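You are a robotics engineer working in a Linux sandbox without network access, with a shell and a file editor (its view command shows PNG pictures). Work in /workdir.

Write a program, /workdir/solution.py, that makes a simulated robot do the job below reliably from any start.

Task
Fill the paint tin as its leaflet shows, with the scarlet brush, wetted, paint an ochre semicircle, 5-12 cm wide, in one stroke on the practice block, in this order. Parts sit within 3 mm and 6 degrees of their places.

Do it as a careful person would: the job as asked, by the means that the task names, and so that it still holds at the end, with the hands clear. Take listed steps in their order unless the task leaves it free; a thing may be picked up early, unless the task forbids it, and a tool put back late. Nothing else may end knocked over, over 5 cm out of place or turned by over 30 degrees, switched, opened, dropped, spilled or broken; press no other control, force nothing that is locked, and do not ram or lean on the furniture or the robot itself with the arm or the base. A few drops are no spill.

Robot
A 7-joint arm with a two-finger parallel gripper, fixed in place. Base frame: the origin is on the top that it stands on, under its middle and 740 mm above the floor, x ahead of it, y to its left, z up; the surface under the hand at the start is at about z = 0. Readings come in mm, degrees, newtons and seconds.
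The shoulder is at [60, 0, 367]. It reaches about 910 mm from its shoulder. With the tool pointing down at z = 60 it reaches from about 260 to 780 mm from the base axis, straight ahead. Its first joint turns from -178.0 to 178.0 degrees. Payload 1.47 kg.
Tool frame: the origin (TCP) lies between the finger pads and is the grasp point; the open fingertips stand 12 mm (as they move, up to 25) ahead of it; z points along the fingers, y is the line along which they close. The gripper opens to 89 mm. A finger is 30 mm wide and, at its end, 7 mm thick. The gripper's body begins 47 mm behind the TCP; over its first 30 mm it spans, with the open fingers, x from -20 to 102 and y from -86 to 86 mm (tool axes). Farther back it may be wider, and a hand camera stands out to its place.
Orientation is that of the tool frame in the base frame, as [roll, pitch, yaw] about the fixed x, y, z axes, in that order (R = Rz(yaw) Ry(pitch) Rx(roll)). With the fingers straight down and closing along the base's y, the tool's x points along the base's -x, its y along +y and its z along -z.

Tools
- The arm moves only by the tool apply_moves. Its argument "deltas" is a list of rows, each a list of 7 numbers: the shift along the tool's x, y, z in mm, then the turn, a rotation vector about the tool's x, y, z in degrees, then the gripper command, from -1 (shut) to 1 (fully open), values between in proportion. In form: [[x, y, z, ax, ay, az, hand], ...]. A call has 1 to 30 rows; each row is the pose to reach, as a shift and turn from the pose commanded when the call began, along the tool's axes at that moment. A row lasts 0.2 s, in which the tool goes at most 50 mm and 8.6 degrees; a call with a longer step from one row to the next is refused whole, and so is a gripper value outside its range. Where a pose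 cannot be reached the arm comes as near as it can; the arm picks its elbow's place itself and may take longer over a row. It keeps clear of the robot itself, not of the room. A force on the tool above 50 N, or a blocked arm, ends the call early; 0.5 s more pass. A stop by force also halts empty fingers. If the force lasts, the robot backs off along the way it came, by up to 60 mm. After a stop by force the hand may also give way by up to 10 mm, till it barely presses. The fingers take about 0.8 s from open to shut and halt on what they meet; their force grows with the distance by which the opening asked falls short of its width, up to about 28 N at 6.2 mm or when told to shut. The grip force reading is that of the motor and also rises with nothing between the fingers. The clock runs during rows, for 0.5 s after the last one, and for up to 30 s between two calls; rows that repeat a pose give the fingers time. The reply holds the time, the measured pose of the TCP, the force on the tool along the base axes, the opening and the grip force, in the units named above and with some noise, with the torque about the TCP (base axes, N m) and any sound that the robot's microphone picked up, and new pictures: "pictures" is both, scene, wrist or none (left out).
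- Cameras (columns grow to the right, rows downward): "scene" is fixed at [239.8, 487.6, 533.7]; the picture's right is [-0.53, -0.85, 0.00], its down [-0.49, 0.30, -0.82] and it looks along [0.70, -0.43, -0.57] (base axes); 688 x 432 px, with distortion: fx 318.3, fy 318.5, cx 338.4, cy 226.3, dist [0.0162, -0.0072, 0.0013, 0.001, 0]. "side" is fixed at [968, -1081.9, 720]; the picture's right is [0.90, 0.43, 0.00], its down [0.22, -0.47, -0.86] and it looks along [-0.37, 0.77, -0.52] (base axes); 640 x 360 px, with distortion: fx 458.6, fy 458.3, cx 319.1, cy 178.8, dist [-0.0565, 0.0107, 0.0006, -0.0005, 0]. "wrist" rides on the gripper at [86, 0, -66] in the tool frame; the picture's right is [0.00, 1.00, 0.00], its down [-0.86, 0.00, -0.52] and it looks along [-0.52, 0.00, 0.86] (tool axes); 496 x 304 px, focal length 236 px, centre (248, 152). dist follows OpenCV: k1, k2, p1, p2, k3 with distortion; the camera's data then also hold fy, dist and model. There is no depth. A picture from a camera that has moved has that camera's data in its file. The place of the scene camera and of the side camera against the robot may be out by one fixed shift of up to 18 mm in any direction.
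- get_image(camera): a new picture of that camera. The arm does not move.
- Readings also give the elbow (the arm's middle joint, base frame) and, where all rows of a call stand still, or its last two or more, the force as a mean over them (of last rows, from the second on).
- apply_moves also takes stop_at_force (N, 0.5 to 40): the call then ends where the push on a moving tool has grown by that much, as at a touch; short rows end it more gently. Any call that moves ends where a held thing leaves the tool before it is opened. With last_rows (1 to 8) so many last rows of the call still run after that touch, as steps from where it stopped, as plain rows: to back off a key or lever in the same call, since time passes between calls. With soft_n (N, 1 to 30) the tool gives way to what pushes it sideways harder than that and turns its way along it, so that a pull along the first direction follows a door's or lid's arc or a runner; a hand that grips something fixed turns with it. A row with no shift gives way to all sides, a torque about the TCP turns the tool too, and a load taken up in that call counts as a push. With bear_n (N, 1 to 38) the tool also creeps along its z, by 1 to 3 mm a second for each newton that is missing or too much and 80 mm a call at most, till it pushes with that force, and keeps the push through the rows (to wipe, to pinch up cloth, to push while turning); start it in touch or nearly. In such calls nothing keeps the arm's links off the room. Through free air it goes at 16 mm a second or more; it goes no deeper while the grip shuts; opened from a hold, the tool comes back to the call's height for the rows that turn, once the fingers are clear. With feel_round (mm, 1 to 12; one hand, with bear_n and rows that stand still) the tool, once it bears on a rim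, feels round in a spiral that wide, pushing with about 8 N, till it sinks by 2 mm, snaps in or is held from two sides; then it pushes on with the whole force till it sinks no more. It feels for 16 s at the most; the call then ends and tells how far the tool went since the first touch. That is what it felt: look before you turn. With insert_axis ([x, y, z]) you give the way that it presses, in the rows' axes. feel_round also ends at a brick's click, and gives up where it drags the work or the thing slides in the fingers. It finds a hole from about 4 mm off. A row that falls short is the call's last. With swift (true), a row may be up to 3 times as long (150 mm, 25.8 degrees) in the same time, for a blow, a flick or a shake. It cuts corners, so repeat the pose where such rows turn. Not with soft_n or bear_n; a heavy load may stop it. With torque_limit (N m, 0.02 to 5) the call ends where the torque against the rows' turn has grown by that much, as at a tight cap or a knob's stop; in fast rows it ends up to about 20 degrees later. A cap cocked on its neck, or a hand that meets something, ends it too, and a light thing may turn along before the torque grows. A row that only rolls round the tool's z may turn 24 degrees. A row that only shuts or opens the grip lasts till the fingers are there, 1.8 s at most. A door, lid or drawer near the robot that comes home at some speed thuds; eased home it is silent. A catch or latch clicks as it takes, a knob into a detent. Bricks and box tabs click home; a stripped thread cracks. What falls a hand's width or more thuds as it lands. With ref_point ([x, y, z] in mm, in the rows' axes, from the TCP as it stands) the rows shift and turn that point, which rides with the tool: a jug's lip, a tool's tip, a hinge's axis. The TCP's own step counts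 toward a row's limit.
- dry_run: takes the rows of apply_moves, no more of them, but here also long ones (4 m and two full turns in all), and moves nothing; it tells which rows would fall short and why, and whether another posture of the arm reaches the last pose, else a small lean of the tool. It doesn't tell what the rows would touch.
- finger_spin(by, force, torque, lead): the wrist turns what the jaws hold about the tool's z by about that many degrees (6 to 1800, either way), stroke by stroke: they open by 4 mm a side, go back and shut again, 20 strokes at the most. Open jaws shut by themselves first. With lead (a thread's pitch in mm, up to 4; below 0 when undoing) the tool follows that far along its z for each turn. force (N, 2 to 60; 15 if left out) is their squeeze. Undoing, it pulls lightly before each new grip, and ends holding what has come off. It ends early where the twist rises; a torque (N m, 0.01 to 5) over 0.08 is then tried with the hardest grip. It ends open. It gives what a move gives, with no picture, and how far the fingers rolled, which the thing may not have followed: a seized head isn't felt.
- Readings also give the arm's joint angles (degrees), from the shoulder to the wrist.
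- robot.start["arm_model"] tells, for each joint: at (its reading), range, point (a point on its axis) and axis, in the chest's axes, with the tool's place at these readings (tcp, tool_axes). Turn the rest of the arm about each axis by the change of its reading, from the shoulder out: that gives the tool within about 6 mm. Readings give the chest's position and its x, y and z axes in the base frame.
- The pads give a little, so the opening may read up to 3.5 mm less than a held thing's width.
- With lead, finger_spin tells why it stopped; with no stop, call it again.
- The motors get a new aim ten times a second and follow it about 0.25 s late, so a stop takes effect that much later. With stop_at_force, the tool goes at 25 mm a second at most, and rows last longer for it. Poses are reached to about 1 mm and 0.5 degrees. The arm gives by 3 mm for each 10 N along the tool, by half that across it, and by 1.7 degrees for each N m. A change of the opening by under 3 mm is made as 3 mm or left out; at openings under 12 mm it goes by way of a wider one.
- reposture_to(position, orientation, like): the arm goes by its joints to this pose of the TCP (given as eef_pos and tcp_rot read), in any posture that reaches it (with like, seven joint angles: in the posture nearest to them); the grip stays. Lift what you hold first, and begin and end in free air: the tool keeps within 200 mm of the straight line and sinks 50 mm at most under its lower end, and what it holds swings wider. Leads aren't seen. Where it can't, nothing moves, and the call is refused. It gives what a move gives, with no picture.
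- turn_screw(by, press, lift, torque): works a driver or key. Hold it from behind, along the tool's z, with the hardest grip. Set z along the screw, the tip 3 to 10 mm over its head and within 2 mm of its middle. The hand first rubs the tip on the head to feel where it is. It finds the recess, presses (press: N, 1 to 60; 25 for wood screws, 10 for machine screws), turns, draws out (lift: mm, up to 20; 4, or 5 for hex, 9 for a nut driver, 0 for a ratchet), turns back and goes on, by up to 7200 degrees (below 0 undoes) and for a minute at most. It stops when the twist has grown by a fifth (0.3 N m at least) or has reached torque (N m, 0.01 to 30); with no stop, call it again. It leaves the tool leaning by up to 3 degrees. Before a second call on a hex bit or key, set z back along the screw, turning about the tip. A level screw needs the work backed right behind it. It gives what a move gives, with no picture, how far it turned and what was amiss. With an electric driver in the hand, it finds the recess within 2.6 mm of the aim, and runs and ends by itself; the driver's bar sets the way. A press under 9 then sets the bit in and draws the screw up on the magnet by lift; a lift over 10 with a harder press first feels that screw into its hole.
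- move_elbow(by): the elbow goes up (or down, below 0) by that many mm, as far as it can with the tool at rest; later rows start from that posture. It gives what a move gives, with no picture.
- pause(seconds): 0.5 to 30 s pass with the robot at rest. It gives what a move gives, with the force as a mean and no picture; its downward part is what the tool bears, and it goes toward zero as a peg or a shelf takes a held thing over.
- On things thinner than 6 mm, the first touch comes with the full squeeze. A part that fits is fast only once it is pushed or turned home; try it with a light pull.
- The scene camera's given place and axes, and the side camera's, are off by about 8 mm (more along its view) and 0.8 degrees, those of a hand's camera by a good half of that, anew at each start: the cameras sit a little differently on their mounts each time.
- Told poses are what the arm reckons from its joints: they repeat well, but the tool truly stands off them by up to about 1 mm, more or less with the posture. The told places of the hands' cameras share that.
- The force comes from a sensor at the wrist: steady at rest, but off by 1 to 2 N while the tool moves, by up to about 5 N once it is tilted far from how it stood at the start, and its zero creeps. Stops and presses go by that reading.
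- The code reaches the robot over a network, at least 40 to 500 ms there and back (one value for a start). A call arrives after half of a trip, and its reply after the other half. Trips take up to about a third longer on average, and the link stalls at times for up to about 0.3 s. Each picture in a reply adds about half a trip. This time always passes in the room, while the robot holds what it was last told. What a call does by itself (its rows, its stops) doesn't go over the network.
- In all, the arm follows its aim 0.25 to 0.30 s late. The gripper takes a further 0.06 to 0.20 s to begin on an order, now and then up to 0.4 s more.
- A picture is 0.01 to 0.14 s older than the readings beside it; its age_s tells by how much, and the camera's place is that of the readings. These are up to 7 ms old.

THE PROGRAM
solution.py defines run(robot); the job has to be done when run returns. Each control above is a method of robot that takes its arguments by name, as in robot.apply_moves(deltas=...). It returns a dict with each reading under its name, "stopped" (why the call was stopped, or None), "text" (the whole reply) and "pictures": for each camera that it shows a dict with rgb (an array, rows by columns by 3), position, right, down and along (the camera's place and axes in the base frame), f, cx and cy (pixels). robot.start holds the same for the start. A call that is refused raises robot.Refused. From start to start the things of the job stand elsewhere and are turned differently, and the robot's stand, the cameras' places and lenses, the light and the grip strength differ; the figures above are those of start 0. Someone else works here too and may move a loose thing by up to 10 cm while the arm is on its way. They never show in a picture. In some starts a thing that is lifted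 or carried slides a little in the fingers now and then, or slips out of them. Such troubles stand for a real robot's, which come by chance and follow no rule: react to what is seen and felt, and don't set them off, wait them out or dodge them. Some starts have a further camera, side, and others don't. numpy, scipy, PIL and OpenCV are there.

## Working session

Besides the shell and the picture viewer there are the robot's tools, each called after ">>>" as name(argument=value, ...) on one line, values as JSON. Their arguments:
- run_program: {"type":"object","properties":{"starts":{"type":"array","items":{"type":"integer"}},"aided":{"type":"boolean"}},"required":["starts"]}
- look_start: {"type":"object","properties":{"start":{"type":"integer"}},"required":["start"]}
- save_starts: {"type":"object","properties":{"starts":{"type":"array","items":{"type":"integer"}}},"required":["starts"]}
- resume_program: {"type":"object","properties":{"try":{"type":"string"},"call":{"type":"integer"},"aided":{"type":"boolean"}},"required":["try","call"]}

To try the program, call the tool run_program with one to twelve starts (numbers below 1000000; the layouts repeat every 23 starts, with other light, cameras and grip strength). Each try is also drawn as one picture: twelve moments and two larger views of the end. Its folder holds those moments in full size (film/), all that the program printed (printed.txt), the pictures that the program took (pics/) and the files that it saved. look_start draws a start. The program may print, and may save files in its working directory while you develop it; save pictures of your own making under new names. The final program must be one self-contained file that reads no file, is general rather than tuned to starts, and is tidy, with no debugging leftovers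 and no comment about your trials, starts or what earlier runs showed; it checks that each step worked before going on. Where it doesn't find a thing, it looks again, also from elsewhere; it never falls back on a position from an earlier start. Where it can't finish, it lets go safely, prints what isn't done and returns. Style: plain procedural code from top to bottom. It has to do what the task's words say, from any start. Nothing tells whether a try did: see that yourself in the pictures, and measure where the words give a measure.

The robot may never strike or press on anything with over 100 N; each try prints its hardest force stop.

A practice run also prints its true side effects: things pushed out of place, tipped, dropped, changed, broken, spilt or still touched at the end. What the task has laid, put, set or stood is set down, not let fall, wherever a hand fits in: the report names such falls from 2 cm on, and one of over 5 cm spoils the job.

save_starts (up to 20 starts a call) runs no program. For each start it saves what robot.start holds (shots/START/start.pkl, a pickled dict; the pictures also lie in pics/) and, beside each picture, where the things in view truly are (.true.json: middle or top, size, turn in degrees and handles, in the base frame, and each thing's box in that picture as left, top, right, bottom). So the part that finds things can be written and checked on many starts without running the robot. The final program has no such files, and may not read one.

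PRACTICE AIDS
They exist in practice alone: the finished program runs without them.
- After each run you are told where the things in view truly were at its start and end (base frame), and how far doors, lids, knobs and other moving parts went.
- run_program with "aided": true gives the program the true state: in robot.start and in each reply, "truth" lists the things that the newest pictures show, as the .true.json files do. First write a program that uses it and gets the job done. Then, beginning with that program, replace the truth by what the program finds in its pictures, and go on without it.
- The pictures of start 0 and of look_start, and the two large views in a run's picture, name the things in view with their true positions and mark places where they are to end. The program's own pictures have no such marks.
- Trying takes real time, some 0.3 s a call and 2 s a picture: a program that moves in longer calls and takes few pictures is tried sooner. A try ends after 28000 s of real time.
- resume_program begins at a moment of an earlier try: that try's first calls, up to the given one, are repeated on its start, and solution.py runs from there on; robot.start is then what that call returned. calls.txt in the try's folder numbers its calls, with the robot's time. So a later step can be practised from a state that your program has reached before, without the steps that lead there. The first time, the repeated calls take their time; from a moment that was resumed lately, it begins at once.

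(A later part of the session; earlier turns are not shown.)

```bash
cd /workdir && cat dev/p/e_pan.py dev/p/f_find.py
```

```text
# ---------------------------------------------------------------- seeing pans

def pan_edges():
    """Short pieces of the edges that show on a pan: (middle, step, normal, other normal, kind, weight).

    A pan's frame has x across, y along and z out of the paint. A piece borders the face with the first
    normal, which lies to the left of its step. The kinds are 0 for the box's own edges, 1 for the
    lettering on the long sides, and 2 for the paint and the stripe of its colour.
    """
    x, y, z = np.eye(3)
    patches = [(z * PAN[2], z, x * PAINT[0], y * PAINT[1], 2, -1.0)]
    for side in (1, -1):
        patches += [(side * z * PAN[2], side * z, x * PAN[0], y * PAN[1], 0, 1.0),
                    (side * y * PAN[1], side * y, x * PAN[0], z * PAN[2], 0, 1.0),
                    (side * x * PAN[0], side * x, y * PAN[1], z * PAN[2], 0, 1.0),
                    (side * x * PAN[0] + z * LETTERING, side * x, y * 9, z * 1.2, 1, -0.35),
                    (side * x * PAN[0] + z * STRIPE, side * x, y * 12.5, z * 1.2, 2, -0.7)]
    pieces = []
    for centre, normal, first, second, kind, weight in patches:
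        for across, along in ((first, second), (second, first)):
            count = int(round(np.linalg.norm(along) / 2.8))
            for side, k in itertools.product((1, -1), range(count)):
                outward = unit(across) * side
                if kind or np.abs(normal).argmax() > np.abs(outward).argmax():
                    pieces.append((centre + side * across + along * ((2 * k + 1) / count - 1),
                                   np.cross(normal, outward) * 2 * np.linalg.norm(along) / count,
                                   normal, outward * (kind == 0), kind, weight))
    return [np.array(column, np.float32) for column in zip(*pieces)]


def slopes(view, blur):
    """How the picture's whiteness changes from pixel to pixel; nothing changes where it is hidden."""
    if blur not in view.setdefault("slopes", {}):
        rgb = view["rgb"] / S["white"]
        white = cv2.GaussianBlur(np.sqrt(np.maximum(1.3 * rgb.min(axis=2) - 0.3 * rgb.max(axis=2), 0) + 15), (0, 0), blur)
        rise = np.dstack(np.gradient(white)[::-1]) * (1 - view["hidden"][..., None]) * (0.9 + 0.9 * blur)
        view["slopes"][blur] = rise.astype(np.float32)
    return view["slopes"][blur]


def pan_scores(views, centres, turns, blur):
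    """For many poses, how well the outline, the lettering and the coloured parts show in the pictures."""
    middle, step, normal, other, kind, weight = S["edges"]
    scores = np.zeros((len(centres), 3), np.float32)
    lit = [np.clip(0.45 + 0.55 * turns[:, 2].astype(np.float32) @ n.T, 0.35, 1) for n in (normal, other)]
    lit[0] = np.where(kind == 0, lit[0], weight)
    for view in views:
        axes = (view["pose"][1].T @ turns).astype(np.float32)
        x, y, z = np.moveaxis(axes @ middle.T + to_local(view["pose"], centres).astype(np.float32)[..., None], 1, 0)
        dx, dy, dz = np.moveaxis(axes @ step.T, 1, 0)
        u, v = x / z, y / z
        du, dv = dx - u * dz, dy - v * dz
        length = np.hypot(du, dv) + 1e-6
        near, far = (np.clip(-4 * (nx * u + ny * v + nz) - 0.2, 0, 1)
                     for n in (normal, other) for nx, ny, nz in [np.moveaxis(axes @ n.T, 1, 0)])
        rise = sample(slopes(view, blur), np.stack([u, v], axis=-1) * view["focal"] + view["centre"])
        seen = np.tanh((rise[..., 0] * dv - rise[..., 1] * du) / length / EDGE_CONTRAST)
        expected = near * lit[0] - far * lit[1]
        crease = near * far * np.maximum(0.6 - np.abs(expected), 0)
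        evidence = (expected * seen + crease * np.abs(seen) - 0.25 * (np.abs(expected) + crease)) * length
        scores += evidence @ (kind[:, None] == np.arange(3)).astype(np.float32)
    return scores / len(views)


def resting_centres(places, turns):
    """Pan centres for places (x, y, height of the lowest corner)."""
    return places + UP * (np.abs(turns[:, 2]) @ PAN)[:, None]


def search_pan(views, places, turns, play, rounds):
    """Improve many guesses by chance steps, keeping fewer each round: the best (score, pose, parts).

    play is the size of the first steps in x, y and height, and in turn about the base's x, y and z.
    """
    scale = float(np.mean([view["focal"][0] / np.linalg.norm(view["pose"][0] - places[0]) for view in views]))
    families = len(places)
    for kept, children, share in rounds:
        blur = round(max(0.6, 1.3 * scale * share), 1)
        parts = np.concatenate([pan_scores(views, resting_centres(places[k:k + 2000], turns[k:k + 2000]),
                                           turns[k:k + 2000], blur) for k in range(0, len(places), 2000)])
        scores = (parts[:, 0] + parts[:, 1] + np.maximum(parts[:, 2], 0)).reshape(families, -1)
        best = np.argsort(-scores.max(axis=1))[:kept]
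        best = best * scores.shape[1] + scores[best].argmax(axis=1)
        result = float(scores.max()), (resting_centres(places[best], turns[best])[0], turns[best[0]]), parts[best[0]]
        steps = S["chance"].normal(size=(len(best), children, 6)) * play * share
        steps[:, 0] = 0
        places = (places[best, None] + steps[..., :3]).reshape(-1, 3)
        turns = Rotation.from_rotvec(steps[..., 3:].reshape(-1, 3), degrees=True).as_matrix() @ np.repeat(
            turns[best], children, axis=0)
        families = len(best)
    return result


def flat_pan(views, place, reach, levels):
    """The best fit of a pan that lies flat with its paint up."""
    spread = np.arange(-reach, reach + 0.1, 1.6)
    guesses = grid_points(spread, spread, levels, np.arange(0, 180, 10))
    turns = Rotation.from_euler("z", guesses[:, 3:], degrees=True).as_matrix()
    return search_pan(views, guesses[:, :3] + place * [1, 1, 0], turns, np.array([1, 1, 0, 0, 0, 5]),
                      [(30, 20, 1), (10, 30, 0.5), (4, 40, 0.25), (2, 40, 0.12), (1, 1, 0.1)])


def any_pan(views, place, reach, levels):
    """The best fit of a pan that lies or leans in any way."""
    chance, count = S["chance"], 14000
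    roll = chance.choice([0, 90, 180], count, p=[0.6, 0.25, 0.15])
    pitch = 90 * (chance.random(count) < 0.04)
    lean = chance.uniform(12, 48, count) * (chance.random(count) < np.where(roll == 0, 0.9, 0.4))
    towards, yaw = chance.uniform(0, 360, (2, count))
    turns = (Rotation.from_euler("ZXZ", np.c_[towards, lean, yaw], degrees=True)
             * Rotation.from_euler("XY", np.c_[pitch, roll], degrees=True)).as_matrix()
    places = np.c_[place[:2] + chance.normal(size=(count, 2)) * reach / 2, chance.choice(levels, count)]
    return search_pan(views, places, turns, np.array([1.1, 1.1, 0.8, 6, 6, 5]),
                      [(250, 14, 1), (120, 16, 0.9), (50, 24, 0.7), (20, 40, 0.5), (10, 60, 0.35), (5, 80, 0.25),
                       (2, 120, 0.15), (1, 150, 0.1), (1, 1, 0.1)])


def tilt_of(pose):
    return float(np.degrees(np.arccos(np.clip(pose[1][2, 2], -1, 1))))


def paint_colour(views, pose):
    """The paint's colour in the pictures that show it, or None."""
    spots = to_base(pose, grid_points(np.linspace(-5, 5, 4), np.linspace(-10, 10, 6), (PAN[2],)))
    colours = [np.median(rgb, axis=0) for view in views for rgb, visible in [seen_at(view, spots)]
               if visible.all() and unit(view["pose"][0] - pose[0]) @ pose[1][:, 2] > 0.35]
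    return min(colours, key=min, default=None)


# ---------------------------------------------------------------- finding pans

def colour_number(rgb):
    """Which of the leaflet's colours a paint has."""
    red, green, blue = rgb = rgb / S["white"]
    chroma, hue = np.ptp(rgb), heading([red - (green + blue) / 2, 0.866 * (green - blue)])
    if chroma < 22 or (chroma < 45 and rgb.min() > 150):
        return WHITE if rgb.max() > 145 else BLACK
    if chroma < 75 and rgb.max() < 190 and -10 < hue < 40:
        return UMBER
    return int(np.abs(wrap(HUES - hue)).argmin())


def colour_of(views, pose):
    rgb = paint_colour(views, pose)
    return None if rgb is None else colour_number(rgb)


def levels_near(place, reach):
    """The heights of the surfaces within reach of a place."""
    levels = set()
    for point in place + grid_points((-reach, 0, reach), (-reach, 0, reach), (0,)) @ S["mat"][1].T:
        if on_tin(point):
            levels |= {CHART_TOP} if to_local(S["tin"], point)[1] > 62 else {WELL_FLOOR, TRAY_TOP}
        elif np.all(np.abs(to_local(S["block"], point)[:2]) < BLOCK):
            levels.add(PAPER_TOP)
        else:
            levels.add(MAT_TOP if on_mat(point) else 0.0)
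    return sorted(levels)


def well_pose(i):
    return to_base(S["tin"], [*WELLS[i], WELL_FLOOR + PAN[2]]), S["tin"][1]


def near_known_pan(place, distance):
    known = [pan["pose"][0] for pan in S["pans"]] + [well_pose(i)[0] for i in S["seated"]]
    return any(np.linalg.norm((centre - place)[:2]) < distance for centre in known)


def note_pan(pose, colour):
    pan = {"pose": pose, "colour": colour, "box": f"pan {next(S['numbers'])}", "unmoved": False}
    S["pans"].append(pan)
    add_box(pan["box"], pose, PAN, 1.0)
    return pan


def forget_pan(pan):
    S["pans"] = [other for other in S["pans"] if other is not pan]
    drop_box(pan["box"])


def lettering_shades(view, pose):
    """How much darker the middle of a pan's long side is than its ends, in the upper and in the lower band."""
    side = np.sign((view["pose"][0] - pose[0]) @ pose[1][:, 0]) * PAN[0]
    shades = [[seen_at(view, to_base(pose, grid_points((side,), run, z + np.arange(-1, 1.1, 0.5))))[0].min(axis=1).mean()
               for run in (np.arange(-6, 6.1, 0.5), (-12, -11.5, -11, 11, 11.5, 12))]
              for z in (LETTERING, -LETTERING)]
    return [1 - middle / ends for middle, ends in shades]


def is_upright(pose):
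    """Tell the white pan from one that lies upside down, by where the lettering on its side is."""
    across = pose[1][:, 0] * np.sign(pose[1][:, 0] @ (pose[0] - S["shoulder"]))
    upper, lower = lettering_shades(look_at(pose[0], 150, 1.5 * across - UP), pose)
    return lower < 0.5 * upper


def fit_any_way(views, place, levels):
    """The best of the flat and the leaning fits, as (score, pose); a pan is taken to be right side up."""
    score, pose, _ = max((any_pan(views, place, 11, levels) for _ in range(2)), key=lambda fit: fit[0])
    if tilt_of(pose) > 135:
        pose = pose[0], pose[1] @ about_y(180)
    flat = flat_pan(views, pose[0], 3.2, levels)
    return flat[:2] if tilt_of(pose) < 9 or flat[0] > 0.95 * score else (score, pose)


def examine(place):
    """Look closely at a place and note the pan that lies there, if there is one."""
    levels, outward = levels_near(place, 26), heading(place - S["shoulder"])
    place = np.array([place[0], place[1], max(levels) + PAN[2]])
    slants = [about_z(outward + aside) @ [0.6, 0, -1] for aside in (0, 120, 240)]
    views = [look_at(place, 165, slants[0])]
    score, pose, _ = flat_pan(views, place, 11, levels)
    if score < 100 or len(levels) > 1:
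        if score < 34 and any_pan(views, place, 11, levels)[0] < 34:
            return None
        views += [look_at(place, 165, slant) for slant in slants[1:]]
        score, pose = fit_any_way(views, place, levels)
    if score < 38 or near_known_pan(pose[0], 10):
        return None
    colour = colour_of(views, pose)
    if colour == WHITE and tilt_of(pose) < 1 and not is_upright(pose):
        pose, colour = (pose[0], pose[1] @ about_y(180)), None
    return note_pan(pose, colour)


def examine_spots(spots, enough):
    """Examine likely places in turn until enough() holds."""
    for spot in spots:
        if enough():
            break
        if not near_known_pan(spot, 20):
            try:
                examine(spot)
            except Trouble as trouble:
                print(f"A place could not be examined: {trouble}")
    return enough()


def look_round(place):
    """Examine a place, and whatever else stands out near it."""
    examine(place)
    spots = loose_spots([look_at(place * [1, 1, 0], 220)])
    examine_spots([spot for spot in spots if np.linalg.norm((spot - place)[:2]) < 90][:3], lambda: False)


def pan_for(i):
    """The loose pan of a colour, or else one whose colour is in doubt, or None."""
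    colours = [pan["colour"] for pan in S["pans"]] + list(S["seated"])
    wanted = [pan for pan in S["pans"] if pan["colour"] == i]
    doubtful = [pan for pan in S["pans"] if pan["colour"] is None or colours.count(pan["colour"]) > 1]
    return (wanted[::-1] + sorted(doubtful, key=lambda pan: -tilt_of(pan["pose"])) + [None])[0]


def search_for_pans(enough):
    """Go over the bench again, from where the hand is outwards, until enough() holds."""
    here = tool_pose()[0]
    for before in sorted(S["survey"], key=lambda view: np.linalg.norm(on_level(view, view["centre"], 0) - here)):
        travel(before["posture"])
        if examine_spots(new_spots(before, look())[:5], enough):
            return
    if not examine_spots(loose_spots(survey(240, S["tin"][1] @ [0, 0.35, -1]))[:30], enough):
        raise Trouble("a pan was not found")


def check_pan(pan, view):
    """Measure a pan again from just above it; where it does not show, look at the place more closely."""
    centre, R = pan["pose"]
    foot = centre - UP * (np.abs(R[2]) @ PAN)
    if tilt_of(pan["pose"]) < 1 and unit(view["pose"][0] - centre)[2] > 0.5:
        score, pose, _ = flat_pan([view], centre, 4.8, [foot[2]])
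        pose = pose[0], pose[1] @ about_z(180 * (pose[1][:, 0] @ R[:, 0] < 0))
        same = colour_of([view], pose) in (pan["colour"], WHITE, None)
    else:
        score, seen, _ = search_pan([view], foot[None], R[None], np.array([1, 1, 0.3, 2, 2, 2]), [(1, 80, 0.6)] * 4)
        pose, same = pan["pose"], np.linalg.norm(seen[0] - centre) < 4
    if score >= 34 and same:
        pan["pose"] = pose
        add_box(pan["box"], pose, PAN, 1.0)
    elif not pan["unmoved"]:
        forget_pan(pan)
        again = examine(centre)
        if again is not None:
            again["unmoved"] = np.linalg.norm(again["pose"][0] - centre) < 3 and again["colour"] == pan["colour"]
        raise Trouble("the pan did not show as it was")
```

```bash
cd /workdir && cat dev/p/g_fill.py
```

```text
# ---------------------------------------------------------------- taking and setting down

def lowest(R, gap, load=None):
    """How far below the TCP the hand and its load reach."""
    balls = hand_balls(gap) if load is None else np.r_[hand_balls(gap), load]
    return -float((balls[:, :3] @ R[2] - balls[:, 3]).min())


def plan_reach(p, R, gap, ignore=(), load=None, top=HOVER):
    """How to come down to a pose with the fingers at an opening, or None where the arm cannot."""
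    ignore = (*ignore, "clutter")
    q = posture_for(p, R, gap, ignore)
    if q is not None:
        rise = max(top + lowest(R, gap, load) - p[2], 12)
        for way in (UP - R[2, 1] * R[:, 1], -R[:, 2]):
            lift = way * rise / way[2]
            hover = follow_poses(q, [(p + lift * t, R) for t in (0.1, 0.25, 0.5, 0.75, 1)], gap, ignore)
            if hover is not None and posture_room(hover, gap, (), load) > 2:
                return {"tool": (p, R), "gap": gap, "lift": lift, "hover": hover, "load": load}
    return None


def hover_over(reach):
    """Go to the top of a reach with empty fingers, and take a picture there."""
    set_opening(reach["gap"])
    travel(reach["hover"])
    return look()


def take(reach, width):
    """Come down on a thing, shut the fingers on it and lift it."""
    p, R = reach["tool"]
    move_to(p + reach["lift"], R)
    S["way out"] = p + reach["lift"]
    if move_to(p, R, 5, stop_at_force=5):
        raise Trouble("the fingers met something on the way down")
    set_opening(0)
    if abs(opening() - width) > 2:
        set_opening(reach["gap"])
        raise Trouble("the fingers did not shut on the thing")
    S["load"], S["width"] = reach["load"], opening()
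    withdraw(12)
    check_hold()


def check_hold():
    if opening() < S["width"] - 3:
        raise Trouble("the thing slipped out of the fingers")


def withdraw(step=20):
    if S["way out"] is not None:
        move_to(S["way out"], None, step)
        S["way out"] = None


def touch_down(p, R, force, beyond=4.0):
    """Lower what is held towards a pose until it touches: how far above the pose that was."""
    move_to(np.array([p[0], p[1], tool_pose()[0][2]]), R)
    move_to(p - beyond * UP, R, 1.5, stop_at_force=force)
    check_hold()
    return tool_pose()[0][2] - p[2]


def let_go(gap):
    set_opening(gap)
    S["load"] = S["held"] = None
    withdraw()


def carry_to(reach):
    if reach is None:
        raise Trouble("the place cannot be reached")
    travel(reach["hover"])
    S["way out"] = reach["tool"][0] + reach["lift"]
    check_hold()


def free_places(clearance):
    """Level places on the mat or in front of it, with room round them and in easy reach, nearest first."""
    here, places = tool_pose()[0], []
    for place in to_base(S["mat"], grid_points(np.arange(-360, 361, 20), np.arange(-280, 141, 20), (0,))):
        above = np.array([[*place[:2], 18, clearance], [*place[:2], 140, 115]])
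        if (320 < np.linalg.norm((place - S["shoulder"])[:2]) < 600
                and room_around(above, ("table", "mat", "clutter")) > 0
                and on_mat(place, clearance) == on_mat(place, -clearance)):
            places.append(place + UP * MAT_TOP * on_mat(place))
    return sorted(places, key=lambda place: np.linalg.norm(place - here) + np.linalg.norm(place - S["tin"][0]))


def set_aside(tilt, clearance=50):
    """Lay what is held on a free place, with the tool at a tilt: the place."""
    load, gap, yaw = S["load"], opening() + 12, heading(tool_pose()[1][:, 1]) + 90
    middle = load[:, :3].mean(axis=0)
    for place in free_places(clearance)[:25]:
        reaches = []
        for R in (hand_down(yaw + more, tilt) for more in range(0, 360, 45)):
            p = place - R @ middle * [1, 1, 0] - UP * (load[:, :3] @ R[2] - load[:, 3]).min()
            reaches.append(plan_reach(p, R, gap, (), load))
        if any(reaches):
            reach = min(filter(None, reaches), key=lambda option: effort(option["hover"]))
            carry_to(reach)
            touch_down(*reach["tool"], 3, 8)
            let_go(gap)
            return place
    raise Trouble("no free place")


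def recover():
    """After a step that failed: back off, and set down or let go of what is in the fingers."""
    try:
        command("pause", seconds=0.5)
        lost = S["load"] is not None and opening() < S["width"] - 3
        was_held, place = S["held"], tool_pose()[0]
        if lost:
            S["load"] = S["held"] = None
        withdraw()
        if S["held"] == "pan":
            examine(set_aside(S["laying tilt"]))
        elif S["held"] == "tube":
            lay_tube_aside()
        elif S["held"] == "brush":
            return_brush()
        else:
            set_opening(50)
            if lost and was_held == "pan":
                find_tin_again()
                look_round(place)
    except Trouble as trouble:
        print(f"While backing off: {trouble}")


def keep_trying(step, tries, *arguments):
    """Repeat a step until it reports that it is done."""
    for _ in range(tries):
        try:
            if S["held"] is None and step(*arguments):
                return True
            if S["held"] is not None:
                recover()
        except Trouble as trouble:
            print(f"Trying again: {trouble}")
            recover()
    return False


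# ---------------------------------------------------------------- filling the tin

def pan_width(side):
    return 2 * PAN[int(side % 180 == 0)]


def grip_on_pan(pose, grip):
    """The tool's pose on a pan.

    A grip is (side, tilt, skew, aside, depth). Side 0 or 180 takes the pan by its ends and 90 or 270
    by its long sides. With a skew the pads meet these faces at an angle, and set the pan straight as
    they shut. Aside and depth place the fingertips from the pan's middle, along the tool's x and z.
    """
    side, tilt, skew, aside, depth = grip
    R = pose[1] @ hand_down(side, tilt) @ about_x(skew)
    return pose[0] + R @ [aside, 0, depth - tip_ahead(pan_width(side))], R


def plan_grip(pan, grip):
    tool, width = grip_on_pan(pan["pose"], grip), pan_width(grip[0])
    if any(np.linalg.norm(p - tool[0]) < 7 and R[:, 2] @ tool[1][:, 2] > 0.97 and abs(R[:, 1] @ tool[1][:, 1]) > 0.9
           for p, R in S["failed grips"]):
        return None
    corners = to_local(tool, to_base(pan["pose"], grid_points((-1, 1), (-1, 1), (-1, 1)) * PAN))
    for spare in (14, 7):
        reach = plan_reach(*tool, width + spare, (pan["box"],), np.c_[corners, np.zeros(8)])
        if reach is not None:
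            return {**reach, "grip": grip, "cost": 0.1 * effort(reach["hover"]) + 3 * (spare < 10)}
    return None


def seating_grip(i, side):
    """The grip by the top of the ends in which a pan goes into its well, clear of its neighbours."""
    shift = 3 * ((i % 6 > 0 and i - 1 in S["seated"]) - (i % 6 < 5 and i + 1 in S["seated"]))
    return side, 0, 0, shift * (1 if side == 0 else -1), 5 - PAN[2]


def seating_tool(i, side):
    centre, R = well_pose(i)
    return grip_on_pan((centre - UP * S["tin"][0][2], R), seating_grip(i, side))


def plan_seating(i, side, load=None):
    return plan_reach(*seating_tool(i, side), 36, (), load)


def direct_plan(i, pan):
    """A grip in which a flat pan can go straight to its well, or None."""
    if pan["colour"] == i and tilt_of(pan["pose"]) < 1:
        for side in ((180, 0) if i % 6 < 3 else (0, 180)):
            plans = [plan_grip(pan, (taken_from, *seating_grip(i, side)[1:])) for taken_from in (0, 180)]
            if any(plans) and plan_seating(i, side):
                return {**min(filter(None, plans), key=lambda plan: plan["cost"]), "laying tilt": 0, "side": side}
    return None


def deepest_grip(pan, *grip):
    """How deep the fingers can go round a pan before they meet something."""
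    width, ignore = pan_width(grip[0]), (pan["box"], "clutter")
    for depth in np.arange(6, -10, -0.75):
        p, R = grip_on_pan(pan["pose"], (*grip, depth))
        if all(hand_room(p, R, gap, ignore) > 0.3 for gap in (width + 7, width)):
            return depth
    return -20


def ways_to_lay(side, tilt, upside_down):
    """The tool's tilts for laying down a pan held in a grip, each with a cost.

    A pan that is let go at a roll of up to 40 degrees falls flat. One that cannot be turned so far
    at once is put on its long side, to be taken again.
    """
    rolls = {} if upside_down else {0: 0, 15: 1.2, 30: 2.4, 40: 5}
    if side % 180 == 0:
        rolls.update({80: 31, 90: 30, 100: 31})
    ways = [(wrap(tilt - sign * roll), cost) for roll, cost in rolls.items() for sign in (1, -1)]
    return [(laying, cost + 0.02 * abs(laying)) for laying, cost in ways if -45 <= laying <= 50]


def turning_grips(pan, side, tilt, skew):
    """The grips at one attitude that hold enough of a pan: (cost, grip, tilt for laying it down), best first."""
    down = -(pan["pose"][1] @ hand_down(side, tilt) @ about_x(skew))[2, 2]
    ways = ways_to_lay(side, tilt, tilt_of(pan["pose"]) > 135)
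    if down < 0.4 or not ways:
        return []
    across, lost = pan_width(side + 90) / 2, pan_width(side) / 2 * np.sin(np.radians(abs(skew)))
    face = grid_points(np.arange(0.5 - across, across), (0,), np.arange(-5, 6)) @ hand_down(0, tilt)
    grips = []
    for aside in range(-16, 17, 4):
        free = deepest_grip(pan, side, tilt, skew, aside)
        for laying, cost in ways:
            up = hand_down(0, laying)[2]
            depth = min(free, (aside * up[0] - 15 * abs(up[0]) - (face @ up).min() - 1) / -up[2])
            area = np.sum(within(face[:, 0], face[:, 2], (aside, depth - lost - 8), (15, 8)))
            if area >= 15:
                grips.append((cost + 500 / area + 6 * (1 - down), (side, tilt, skew, aside, depth), laying))
    return sorted(grips)


def turning_plan(pan):
    """A grip in which a pan that cannot go straight to its well can be laid down better, or None."""
    plans = []
    for skews in ((0,), (12, -12), (24, -24)):
        for side, tilt, skew in itertools.product(range(0, 360, 90), range(-180, 180, 10), skews):
            for cost, grip, laying in turning_grips(pan, side, tilt, skew)[:9:3]:
                plan = plan_grip(pan, grip)
                if plan is not None:
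                    plans.append({**plan, "cost": plan["cost"] + cost + 0.5 * abs(skew), "laying tilt": laying})
                    break
        if any(plan["cost"] < 30 + 25 * (tilt_of(pan["pose"]) > 135) for plan in plans):
            break
    return min(plans, key=lambda plan: plan["cost"], default=None)


def take_pan(pan, plan):
    """Look at a pan once more and take it; False if it lies so differently that a new plan is due."""
    check_pan(pan, hover_over(plan))
    p, R = grip_on_pan(pan["pose"], plan["grip"])
    if np.linalg.norm(p - plan["tool"][0]) > 3.5 or np.linalg.norm(rotation_vector(R.T @ plan["tool"][1])) > 6:
        return False
    forget_pan(pan)
    S["laying tilt"] = plan["laying tilt"]
    try:
        take({**plan, "tool": (p, R)}, pan_width(plan["grip"][0]))
    except Trouble:
        S["load"] = None
        S["failed grips"].append((p, R))
        set_opening(plan["gap"])
        withdraw()
        look_round(pan["pose"][0])
        raise
    S["held"] = "pan"
    return True


def lower_into_tin(pose_for, plan_for, play):
    """Carry what is held over its place in the tin and lower it until it is down at the right height."""
    for _ in range(2):
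        carry_to(plan_for())
        if check_tin(look()):
            break
    else:
        raise Trouble("the tin could not be measured")
    p, R = pose_for()
    for offset in ((0, 0, 0), (2, 0, 0), (-2, 0, 0), (0, 2, 0), (0, -2, 0)):
        if touch_down(p + R @ offset * [1, 1, 0], R, 3.5) < play:
            return
        move_by(4 * UP)
    raise Trouble("it did not go into its place")


def sits_in_well(i, view):
    centre, R = well_pose(i)
    pose = flat_pan([view], centre, 3.2, [centre[2] - PAN[2]])[1]
    return colour_of([view], (centre, R)) == i and (i == WHITE or np.linalg.norm(pose[0] - centre) < 2.2)


def note_seated(i):
    S["seated"].add(i)
    set_tin(S["tin"])
    return True


def fill_well(i):
    """One step towards having a pan in its well: True once it is there."""
    if pan_for(i) is None:
        search_for_pans(lambda: pan_for(i) is not None)
    pan = pan_for(i)
    if pan["colour"] == i and tilt_of(pan["pose"]) < 1 and np.linalg.norm(pan["pose"][0] - well_pose(i)[0]) < 2.5:
        forget_pan(pan)
        return note_seated(i)
    plan = direct_plan(i, pan) or turning_plan(pan)
    if plan is None:
        S["failed grips"].clear()
        forget_pan(pan)
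        examine(pan["pose"][0])
        raise Trouble("no way to grip the pan")
    if not take_pan(pan, plan):
        return False
    S["failed grips"].clear()
    if "side" not in plan:
        examine(set_aside(plan["laying tilt"]))
        return False
    lower_into_tin(lambda: seating_tool(i, plan["side"]), lambda: plan_seating(i, plan["side"], S["load"]), 3)
    let_go(36)
    view = look()
    if check_tin(view) and sits_in_well(i, view):
        return note_seated(i)
    examine(well_pose(i)[0])
    raise Trouble("the pan did not show as seated")


def measure_tube(view, guess, level):
    """The tube's pose and the height of its middle, from the dark bands at its ends; None if they don't show."""
    bands = []
    for side in (-1, 1):
        patch = level_grid(guess, (side * BAND - 12, -9), (side * BAND + 12, 9), level + TUBE_RADIUS, 0.25)[:, ::side]
        rgb, visible = seen_at(view, patch)
        shade = cv2.blur(rgb.mean(axis=2), (7, 25))
        inner, band, outer = shade[:, :-24], shade[:, 12:-12], shade[:, 24:]
        dip = np.minimum((inner + outer) / 2 - band, 3 * (outer - band)) * visible[:, 12:-12]
        if dip.max() < 18:
            return None
        innermost = np.argmax(dip.max(axis=0) > max(18, 0.5 * dip.max()) - 0.1)
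        dip[:, innermost + 16:] = 0
        weight = np.maximum(dip - 0.75 * dip.max(), 0)[..., None]
        bands.append((patch[:, 12:-12] * weight).sum(axis=(0, 1)) / weight.sum())
    eye, run = view["pose"][0], bands[1] - bands[0]
    middle = eye + (np.mean(bands, axis=0) - eye) * 2 * BAND / np.linalg.norm(run)
    return flat_pose(*middle[:2], heading(run)), middle[2] - TUBE_RADIUS


def note_tube(pose, level):
    set_thing("tube", pose)
    S["tube level"] = level


def grip_on_tube(pose, level, side, roll=0):
    floor = TRAY_TOP if on_tin(pose[0]) else max(levels_near(pose[0], 12))
    R = pose[1] @ about_x(roll) @ hand_down(side)
    return pose[0] * [1, 1, 0] + UP * max(level - 2, floor + 1.2) - R[:, 2] * tip_ahead(9), R


def plan_tube_grip(pose, level):
    for roll, gap in itertools.product((0, 20, -20), (30, 18)):
        plans = []
        for side in (0, 180):
            tool = grip_on_tube(pose, level, side, roll)
            axis = to_local(tool, to_base(pose, grid_points(np.linspace(-46, 46, 7), (0,), (level,))))
            reach = plan_reach(*tool, gap, ("tube",), np.c_[axis, [TUBE_RADIUS] * 7])
            plans += [] if reach is None else [{**reach, "side": side, "roll": roll}]
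        if plans:
            return min(plans, key=lambda plan: effort(plan["hover"]))
    raise Trouble("no way to grip the tube")


def groove_pose():
    return to_base(S["tin"], [*GROOVE, 0]) * [1, 1, 0], S["tin"][1]


def lay_tube_aside():
    place = set_aside(0, 70)
    note_tube(flat_pose(*place[:2], heading(tool_pose()[1][:, 0])), place[2] + TUBE_RADIUS)


def stow_tube():
    """One try at laying the tube in the groove: True once it lies there."""
    plan = plan_tube_grip(S["tube"], S["tube level"])
    seen = measure_tube(hover_over(plan), S["tube"], S["tube level"])
    if seen is None:
        view = find_again("tube", 170)
        note_tube(*(measure_tube(view, S["tube"], TUBE_LEVEL - 4) or (S["tube"], TUBE_LEVEL - 4)))
        return False
    note_tube(*seen)
    p, R = grip_on_tube(*seen, plan["side"], plan["roll"])
    if np.linalg.norm(p - plan["tool"][0]) > 4:
        return False
    drop_box("tube")
    take({**plan, "tool": (p, R)}, 2 * TUBE_RADIUS)
    S["held"] = "tube"

    def over_groove():
        return grip_on_tube(groove_pose(), GROOVE_LEVEL, side)

    side = 180 * (tool_pose()[1][:, 0] @ S["tin"][1][:, 0] < 0)
    if plan_reach(*over_groove(), 15, (), S["load"]) is None:
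        side = 180 - side
    lower_into_tin(over_groove, lambda: plan_reach(*over_groove(), 15, (), S["load"]), 0.8)
    let_go(15)
    note_tube(groove_pose(), GROOVE_LEVEL)
    set_opening(40)
    return tube_in_groove(look())


def tube_in_groove(view):
    check_tin(view)
    seen = measure_tube(view, groove_pose(), GROOVE_LEVEL)
    if seen is None:
        raise Trouble("the tube does not show in the groove")
    note_tube(*seen)
    return np.all(np.abs(to_local(groove_pose(), seen[0][0])[:2]) < (3, 2.2)) and seen[1] < GROOVE_LEVEL + 3
```

```bash
cd /workdir && cat dev/p/h_paint.py dev/p/y_main.py dev/z_debug.py
```

```text
# ---------------------------------------------------------------- painting
#
# A hold on the brush is (side, tilt, ahead): side 0 has the camera towards the handle's end and 180
# towards the tip, tilt is the tool's tilt at which the brush lies level, and the brush crosses the
# fingers that far ahead of the TCP. The brush pivots between the pads under a push of a few newtons,
# and does so smoothly when it lies deep in them. So its tip is kept on a surface by rolling the hand
# steadily about the pivot, by the "feed".

def brush_tool(hold, tip, yaw, slope, feed=0.0):
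    """The tool's pose with the brush's tip at a point and its handle rising at a slope towards yaw."""
    side, tilt, ahead = hold
    sign = -1 if side else 1
    R = hand_down(yaw + side, tilt + (slope + feed) * sign)
    return tip + about_z(yaw) @ about_y(-slope) @ [BRUSH_REACH, 0, 0] + R @ [PIVOT_ASIDE * sign, 0, -ahead], R


def pivoted(hold, feed):
    side, tilt, ahead = hold
    return side, tilt + feed * (-1 if side else 1), ahead


def brush_balls(hold):
    along = np.arange(0, 201, 12.5)
    return np.c_[to_local(brush_tool(hold, np.zeros(3), 0, 0), np.outer(along, [1, 0, 0])), np.minimum(along / 3, 5)]


def keep_brush(hold):
    S["hold"], S["load"] = hold, brush_balls(hold)


def lying_brush_tool(hold, pose, level):
    return brush_tool(hold, to_base(pose, [-100, 0, level]), heading(pose[1][:, 0]), 0)


def steepening_feed(hold):
    """The feed that brings the brush as near the fingers' direction as it can be pressed; the camera limits this."""
    side, tilt, _ = hold
    return tilt - 45 if side else -tilt - 24


def steepening_path(hold, yaw, slope):
    """Each path is a list of (tip, slope, feed). This one presses the handle's end on a free place."""
    tip = S["free place"] + 2.5 * UP - about_z(yaw) @ about_y(-slope) @ [200, 0, 0]
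    return [(tip, slope, feed) for feed in np.linspace(0, steepening_feed(hold) - 1.5, 16)]


def dipping_path(hold, yaw, slope):
    return [(S["cup"][0] - about_z(yaw) @ [11, 0, 0] + UP * 30, slope, 0)]


def rubbing_path(hold, yaw, slope):
    return [(to_base(well_pose(OCHRE), [0, 5 * np.sin(k * np.pi / 4), PAN[2]]), slope, feed)
            for k, feed in enumerate(np.linspace(2, RUB_FEED + 1, 73))]


def stroke_path(hold, yaw, slope):
    """The semicircle, a little away from the arm if that is near: drawn over the arc, pushed back along the side."""
    centre, R = S["block"]
    R = R @ about_z(180 * (R[:, 0] @ S["tin"][1][:, 0] < 0))
    outward = ((centre - S["shoulder"]) * [1, 1, 0]) @ R
    shift = np.clip(unit(outward) * np.clip(380 - np.linalg.norm(outward), 0, 36), -22, 22)
    angles = np.linspace(0, np.pi, 13)
    figure = np.r_[np.c_[-np.cos(angles), np.sin(angles), 0 * angles], [[0, 0, 0], [-1, 0, 0]]] - [0, 0.5, 0]
    figure *= FIGURE_RADIUS * np.array([np.copysign(1, about_z(yaw)[:, 0] @ R[:, 0]), 1, 1])
    run = np.r_[0, np.cumsum(np.linalg.norm(np.diff(figure, axis=0), axis=1))]
    return [(tip, slope + (LAST_SLOPE - slope) * part, 3 + (STROKE_FEED - 3) * part)
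            for tip, part in zip(to_base((centre + UP * PAPER_TOP, R), shift + figure), run / run[-1])]


# For each stage: its path, the slopes that suit it, and the height from which the brush comes down.
STAGES = {"steepen": (steepening_path, (-25, -21), HOVER), "dip": (dipping_path, (50, 45, 55), CUP_TOP + 20),
          "rub": (rubbing_path, (40, 35), HOVER), "stroke": (stroke_path, (40, 35, 30), HOVER)}


def plan_stage(name, hold):
    """The direction and slope of the brush in which the arm best does a stage, or None."""
    path_for, slopes, top = STAGES[name]
    load, plans = brush_balls(hold), []
    for slope, yaw in itertools.product(slopes, range(0, 360, 20)):
        path = path_for(hold, yaw, slope)
        poses = [brush_tool(hold, tip, yaw, *rest) for tip, *rest in path]
        checked = poses[::len(poses) // 8 + 1] + poses[-1:]
        raised = load[to_base(poses[0], load[:, :3])[:, 2] > top + 20]
        room = min(hand_room(*pose, 10, ("clutter",), raised) for pose in checked)
        reach = plan_reach(*poses[0], 10, (), load, top) if room > 3 else None
        end = reach and follow_poses(reach["hover"], checked, 10, ("clutter",), room=1)
        if within_limits(end, 8) and within_limits(reach["hover"], 8):
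            cost = awkwardness(reach["hover"]) + awkwardness(end) + 3 * abs(slopes[0] - slope) + 2 * max(0, 20 - room)
            plans.append({**reach, "yaw": yaw, "slope": slope, "poses": poses, "cost": cost})
    return min(plans, key=lambda plan: plan["cost"] + 0.5 * effort(plan["hover"]), default=None)


def brush_grips(level):
    """The ways to take the brush, each as deep in the fingers as the floor under it allows."""
    floor, plans = max(levels_near(S["brush"][0], 20)), []
    for side, tilt in itertools.product((180, 0), (0, 10, 19, 22, 26, 31)):
        tilt *= -1 if side else 1
        p, R = lying_brush_tool((side, tilt, tip_ahead(10)), S["brush"], level)
        depth = min(12, (p[2] - lowest(R, 10) - floor - 1.5) / -R[2, 2])
        hold = side, tilt, tip_ahead(10) - depth
        reach = plan_reach(*lying_brush_tool(hold, S["brush"], level), 30, ("brush",), brush_balls(hold))
        if depth > 1 and reach is not None:
            plans.append({**reach, "hold": hold, "cost": 2 * awkwardness(reach["hover"]) + 3 * (12 - depth)})
    return plans


def painting_grips():
    """The grips in which all stages can be done once the brush is steepened in the fingers."""
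    plans = []
    for plan in brush_grips(BRUSH_LEVEL):
        stages = [plan_stage(name, pivoted(plan["hold"], steepening_feed(plan["hold"]) + feed))
                  for name, feed in (("dip", 0), ("rub", 0), ("stroke", RUB_FEED))]
        if all(stages):
            cost = plan["cost"] + sum(stage["cost"] for stage in stages) + 100 * (plan["hold"][0] == 0)
            plans.append({**plan, "cost": cost})
    return plans


def brush_level():
    """The height of the brush's middle: on its rests, or on whatever it lies on."""
    x, y, _ = to_local(S["brush home"], S["brush"][0])
    if abs(x) < 30 and abs(y) < 5 and S["brush"][1][:, 0] @ S["brush home"][1][:, 0] > 0.99:
        return BRUSH_LEVEL
    return max(levels_near(S["brush"][0], 5)) + 5


def take_brush(plans):
    if not plans:
        raise Trouble("no way to hold the brush")
    plan = min(plans, key=lambda option: option["cost"])
    score, pose = refine_thing("brush", [hover_over(plan)], S["brush"], brush_level())
    if score < 0.35 or abs(to_local(S["brush"], pose[0])[1]) > 4:
        raise Trouble("the brush is no longer as it was")
    drop_box("brush")
    take(plan, 9.7)
    S["held"] = "brush"
    keep_brush(plan["hold"])


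def go_to_stage(name):
    plan = plan_stage(name, S["hold"])
    carry_to(plan)
    return plan


def steepen_brush():
    """Pivot the brush in the fingers, so that its tip points more nearly the way that they do."""
    for S["free place"] in free_places(60)[:24:2]:
        if plan_stage("steepen", S["hold"]) is not None:
            break
    poses = go_to_stage("steepen")["poses"]
    if move_to(*poses[0], 8, stop_at_force=8) or run_rows(poses, stop_at_force=15):
        raise Trouble("the brush did not pivot")
    keep_brush(pivoted(S["hold"], steepening_feed(S["hold"])))
    withdraw()


def wet_brush():
    plan = go_to_stage("dip")
    p, R = plan["tool"]
    move_to(p + plan["lift"], R)
    if move_to(p, R, 5, stop_at_force=4):
        raise Trouble("the brush met something in the cup")
    command("pause", seconds=1.5)
    check_hold()
    withdraw(10)


def lift_brush(feed, level):
    keep_brush(pivoted(S["hold"], feed))
    move_by(UP * (HOVER - level + 3), 8)
    S["way out"] = None


def take_up_paint():
    """Feel for the ochre paint with the tip, and rub on it."""
    find_tin_again()
    plan = go_to_stage("rub")
    yaw, slope = plan["yaw"], plan["slope"]
    path = rubbing_path(S["hold"], yaw, slope)
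    high = touch_down(*brush_tool(S["hold"], path[0][0], yaw, slope), 2, 9)
    if abs(high) > 8:
        raise Trouble("the tip did not meet the paint where it should")
    keep_brush(pivoted(S["hold"], -np.degrees(high / BRUSH_REACH / np.cos(np.radians(slope)))))
    for first in range(0, len(path), 25):
        run_rows([brush_tool(S["hold"], tip, yaw, *rest) for tip, *rest in path[first:first + 25]], stop_at_force=15)
    lift_brush(RUB_FEED, WELL_FLOOR + 2 * PAN[2])


def make_stroke():
    """The whole figure in one slow call, from above the paper to above it again."""
    find_again("block", 230)
    poses = go_to_stage("stroke")["poses"]
    move_to(poses[0][0] + 11 * UP, poses[0][1], 10)
    stopped = run_rows(poses + [(poses[-1][0] + 8 * UP, poses[-1][1])], stop_at_force=20)
    lift_brush(STROKE_FEED - 1, PAPER_TOP)
    if stopped:
        raise Trouble("the stroke was cut short")


def return_brush():
    """Lay the brush on its rests. Where the hand cannot tilt enough, the rests press it level."""
    side, level_at, ahead = S["hold"]
    for tilt in level_at + np.array(sorted(range(-45, 46, 3), key=abs)):
        reach = plan_reach(*lying_brush_tool((side, tilt, ahead), S["brush home"], BRUSH_LEVEL), 26, (), S["load"])
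        if reach is not None and hand_room(*reach["tool"], 10, ("clutter",)) > 1:
            carry_to(reach)
            touch_down(*reach["tool"], 4 if tilt == level_at else 11, 1.5)
            let_go(26)
            return set_thing("brush", S["brush home"])
    raise Trouble("the brush's rests cannot be reached")


def put_brush_away():
    """See that the brush lies on its rests, and put it there if it does not."""
    find_again("brush", 200)
    if brush_level() == BRUSH_LEVEL:
        return True
    take_brush(brush_grips(brush_level()))
    return_brush()
    return False


def semicircle_shows():
    """Whether a closed line of paint, of the width asked for, shows on the block."""
    set_opening(89)
    rgb, visible = seen_at(find_again("block", 230), level_grid(S["block"], 4 - BLOCK, BLOCK - 4, PAPER_TOP, 1))
    line = visible & (warmth(rgb) > np.percentile(warmth(rgb)[visible], 30) + 0.06)
    enclosed = binary_fill_holes(line | ~visible) & ~line & visible
    return enclosed.sum() > 400 and 50 < np.count_nonzero(line.sum(axis=0) > 3) < 120


def paint():
    """One try at the semicircle: True once it shows on the block."""
    if semicircle_shows():
        return True
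    find_again("cup", 190)
    if not put_brush_away():
        return False
    take_brush(painting_grips())
    steepen_brush()
    wet_brush()
    take_up_paint()
    make_stroke()
    return_brush()
    return semicircle_shows()

# ---------------------------------------------------------------- the job

def begin(robot):
    S.clear()
    S.update({"robot": robot, "now": robot.start, "grip": 1.0, "load": None, "held": None, "way out": None,
              "boxes": {}, "packed": {}, "hands": {}, "mount": np.zeros(6), "edges": pan_edges(),
              "seated": set(), "pans": [], "failed grips": [], "numbers": itertools.count(),
              "chance": np.random.default_rng(0)})
    learn_arm(robot.start)
    stand_obstacles()


def get_bearings():
    """Find the tin, settle the camera's mounting on it, and go over the bench round it."""
    set_tin(find_tin())
    room_obstacles()
    set_tin(calibrate(S["tin"]))
    room_obstacles()
    S["survey"] = views = survey(300)
    S["white"] = white_balance(views)
    find_mat(views)
    for name in THINGS:
        frame = S["tin"][0] * [1, 1, 0], S["tin"][1]
        pose = locate_thing(name, views, frame, 450) or locate_thing(name, survey(240), frame, 450)
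        if pose is None:
            raise Trouble(f"the {name} was not found")
        set_thing(name, pose)
    for name in RESTS:
        note_rests(name)
    S["tube level"], S["brush home"] = TUBE_LEVEL, S["brush"]
    keep_above(CLUTTER_TOP)
    examine_spots(loose_spots(views), lambda: len(S["pans"]) == len(NAMES))
    return True


def stand_clear():
    withdraw()
    for height in (150, 80, 40):
        p, R = tool_pose()
        q = follow_poses(joints(), [(p + UP * height * t, R) for t in (0.3, 0.6, 1)], opening(), ("clutter",))
        if q is not None:
            move_by(UP * height)
            return


def run(robot):
    begin(robot)
    steps = [("finding the things", get_bearings, 2)]
    steps += [(f"the {name} pan", fill_well, 16, i) for i, name in enumerate(NAMES)]
    steps += [("the tube", stow_tube, 8), ("the semicircle", paint, 6), ("putting the brush back", put_brush_away, 4)]
    for done, (_, *step) in enumerate(steps):
        if not keep_trying(*step):
            print("Not done: " + ", ".join(name for name, *_ in steps[done:]))
            break
    else:
        print("The tin is filled and the semicircle is painted.")
    try:
        if S["held"] is not None:
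            recover()
        stand_clear()
    except Trouble as trouble:
        print(f"The hand could not be moved clear: {trouble}")


# ======== debugging hooks (development only)
import time, pickle, traceback
np.set_printoptions(suppress=True, precision=1, linewidth=170)
LOG = []; TR = {}; VIEWS = []; CNT = {'calls': 0}
def log(*a): LOG.append(f"[{CNT['calls']} t{S['now']['time']:.0f}] " + ' '.join(str(x) for x in a))
def tl(p): return to_local(S['tin'], p).round(1)
def nearest_truth(p):
    c = [(np.linalg.norm(np.array(t['centre'])[:2] - p[:2]), n) for n, t in TR.items()]
    if not c: return ''
    d, n = min(c); t = TR[n]
    return f"| {n[:14]} d{np.array(t['centre']) - p} tilt {t['tilt']} yaw {t['yaw']}"
def hook(name, after):
    f = globals()[name]
    def g(*a, **k):
        try: r = f(*a, **k)
        except Trouble as e:
            log(name, 'TROUBLE', e); raise
        if after: after(r, *a, **k)
        return r
    globals()[name] = g
def _cmd(r, name, **k):
    CNT['calls'] += 1
    for t in r.get('truth') or []: TR[t['name']] = t
    if r['stopped'] and not k.get('stop_at_force'): log('STOPPED', name, r['stopped'])
    if r.get('sound'): log('SOUND', r['sound'])
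hook('command', _cmd)
def _look(v):
    VIEWS.append({**{k: x for k, x in v.items() if k != 'slopes'}, 'rgb': v['rgb'].astype('u1'), 'truth': dict(TR), 'call': CNT['calls'], 'tin': S.get('tin'), 'seated': set(S['seated'])}); v['n'] = len(VIEWS) - 1
hook('look', _look)
hook('examine', lambda r, p: log('examine', tl(p), f'v{len(VIEWS)-1}', None if r is None else (r['colour'], round(tilt_of(r['pose'])), round(heading(r['pose'][1][:, 0]))), '' if r is None else nearest_truth(r['pose'][0])))
hook('lettering_shades', lambda r, v, p: log('lettering', np.round(r, 3).tolist(), f"v{v['n']}"))
hook('check_pan', lambda r, pan, v: log('check_pan', pan['colour'], f"v{v['n']}", round(heading(pan['pose'][1][:, 0]), 1), nearest_truth(pan['pose'][0])))
hook('turning_plan', lambda r, pan: log('turning', pan['colour'], round(tilt_of(pan['pose'])), r and (np.round(r['grip'], 1).tolist(), r['laying tilt'], r['gap'], round(r['cost'], 1), r['hover'].round())))
def _mv(r, p, R=None, step=30, **k):
    if k.get('stop_at_force'): log('  down err(tool)', tool_pose()[1].T @ (tool_pose()[0] - p), 'rot', rotation_vector(R.T @ tool_pose()[1]) if R is not None else '', 'stopped' if r else '')
hook('move_to', _mv)
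hook('take', lambda r, reach, w: log('took', opening(), S['now']['grasp_force']))
def brush_truth():
    r = S['robot'].get_image(camera='wrist')
    return [(t['centre'], t['tilt'], t['yaw']) for t in r.get('truth') or [] if 'scarlet' in t['name']]
hook('take_brush', lambda r, l: log('brush grip', np.round(S['hold'], 1).tolist(), joints().round()))
hook('go_to_stage', lambda r, n: log('stage', n, r['yaw'], r['slope'], round(r['cost']), r['hover'].round(), np.round(S['hold'], 1).tolist()))
hook('run_rows', lambda r, poses, **k: k.get('stop_at_force', 0) >= 15 and log('rows', r, S['now']['wrist_force'], tool_pose()[0] - poses[-1][0]))
def _shows(r):
    log('painted', r, f'v{len(VIEWS)-1}'); v = {**VIEWS[-1], 'rgb': VIEWS[-1]['rgb']}
    cv2.imwrite('blk.png', seen_at(v, level_grid(S['block'], -BLOCK, BLOCK, PAPER_TOP, 0.5))[0][:, :, ::-1].astype('u1'))
hook('semicircle_shows', _shows)
hook('find_again', lambda r, n, d: log('found', n, tl(S[n][0]), round(heading(S[n][1][:, 0]), 1), f"v{r['n']}", nearest_truth(S[n][0])))
hook('refine_thing', lambda r, n, vs, p, z=None, **k: z and log('refine', n, round(r[0], 2), to_local(p, r[1][0])))
hook('touch_down', lambda r, *a: log('touch', round(r, 2), S['now']['wrist_force'], opening()))
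hook('check_tin', lambda r, v: log('tin', r, S['tin'][0], round(heading(S['tin'][1][:, 0]), 2), f"v{v['n']}"))
hook('sits_in_well', lambda r, i, v: log('sits', i, r, flat_pan([v], well_pose(i)[0], 3.2, [well_pose(i)[0][2] - PAN[2]])[1][0] - well_pose(i)[0], nearest_truth(well_pose(i)[0])))
hook('measure_tube', lambda r, v, g, l: log('tube', f"v{v['n']}", r and (tl(r[0][0]), round(heading(r[0][1][:, 0]), 1), round(r[1], 1)), r and nearest_truth(r[0][0])))
hook('set_aside', lambda r, *a: log('aside', tl(r)))
hook('search_for_pans', lambda r, *a: log('searched'))
hook('travel', lambda r, q: np.abs(joints() - q).max() > 12 and log('posture off', q, joints()))
hook('get_bearings', lambda r: log('bearings', S['mount'], [tl(S[n][0])[:2] for n in THINGS]))
_print = print
def print(*a): log('PRINT', *a); _print(f"[{CNT['calls']}]", *a)
_run = run
def run(robot):
    t0 = time.time()
    try: _run(robot)
    except Exception: _print(traceback.format_exc()[-900:])
    open('log.txt', 'w').write('\n'.join(LOG) + '\n')
    pickle.dump({'views': VIEWS, 'S': {k: v for k, v in S.items() if k not in ('robot', 'now', 'survey', 'numbers', 'packed')}}, open('dbg.pkl', 'wb'))
    _print('real', round(time.time() - t0), 'cpu', round(time.process_time()), 'calls', CNT['calls'], 'looks', len(VIEWS))
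```

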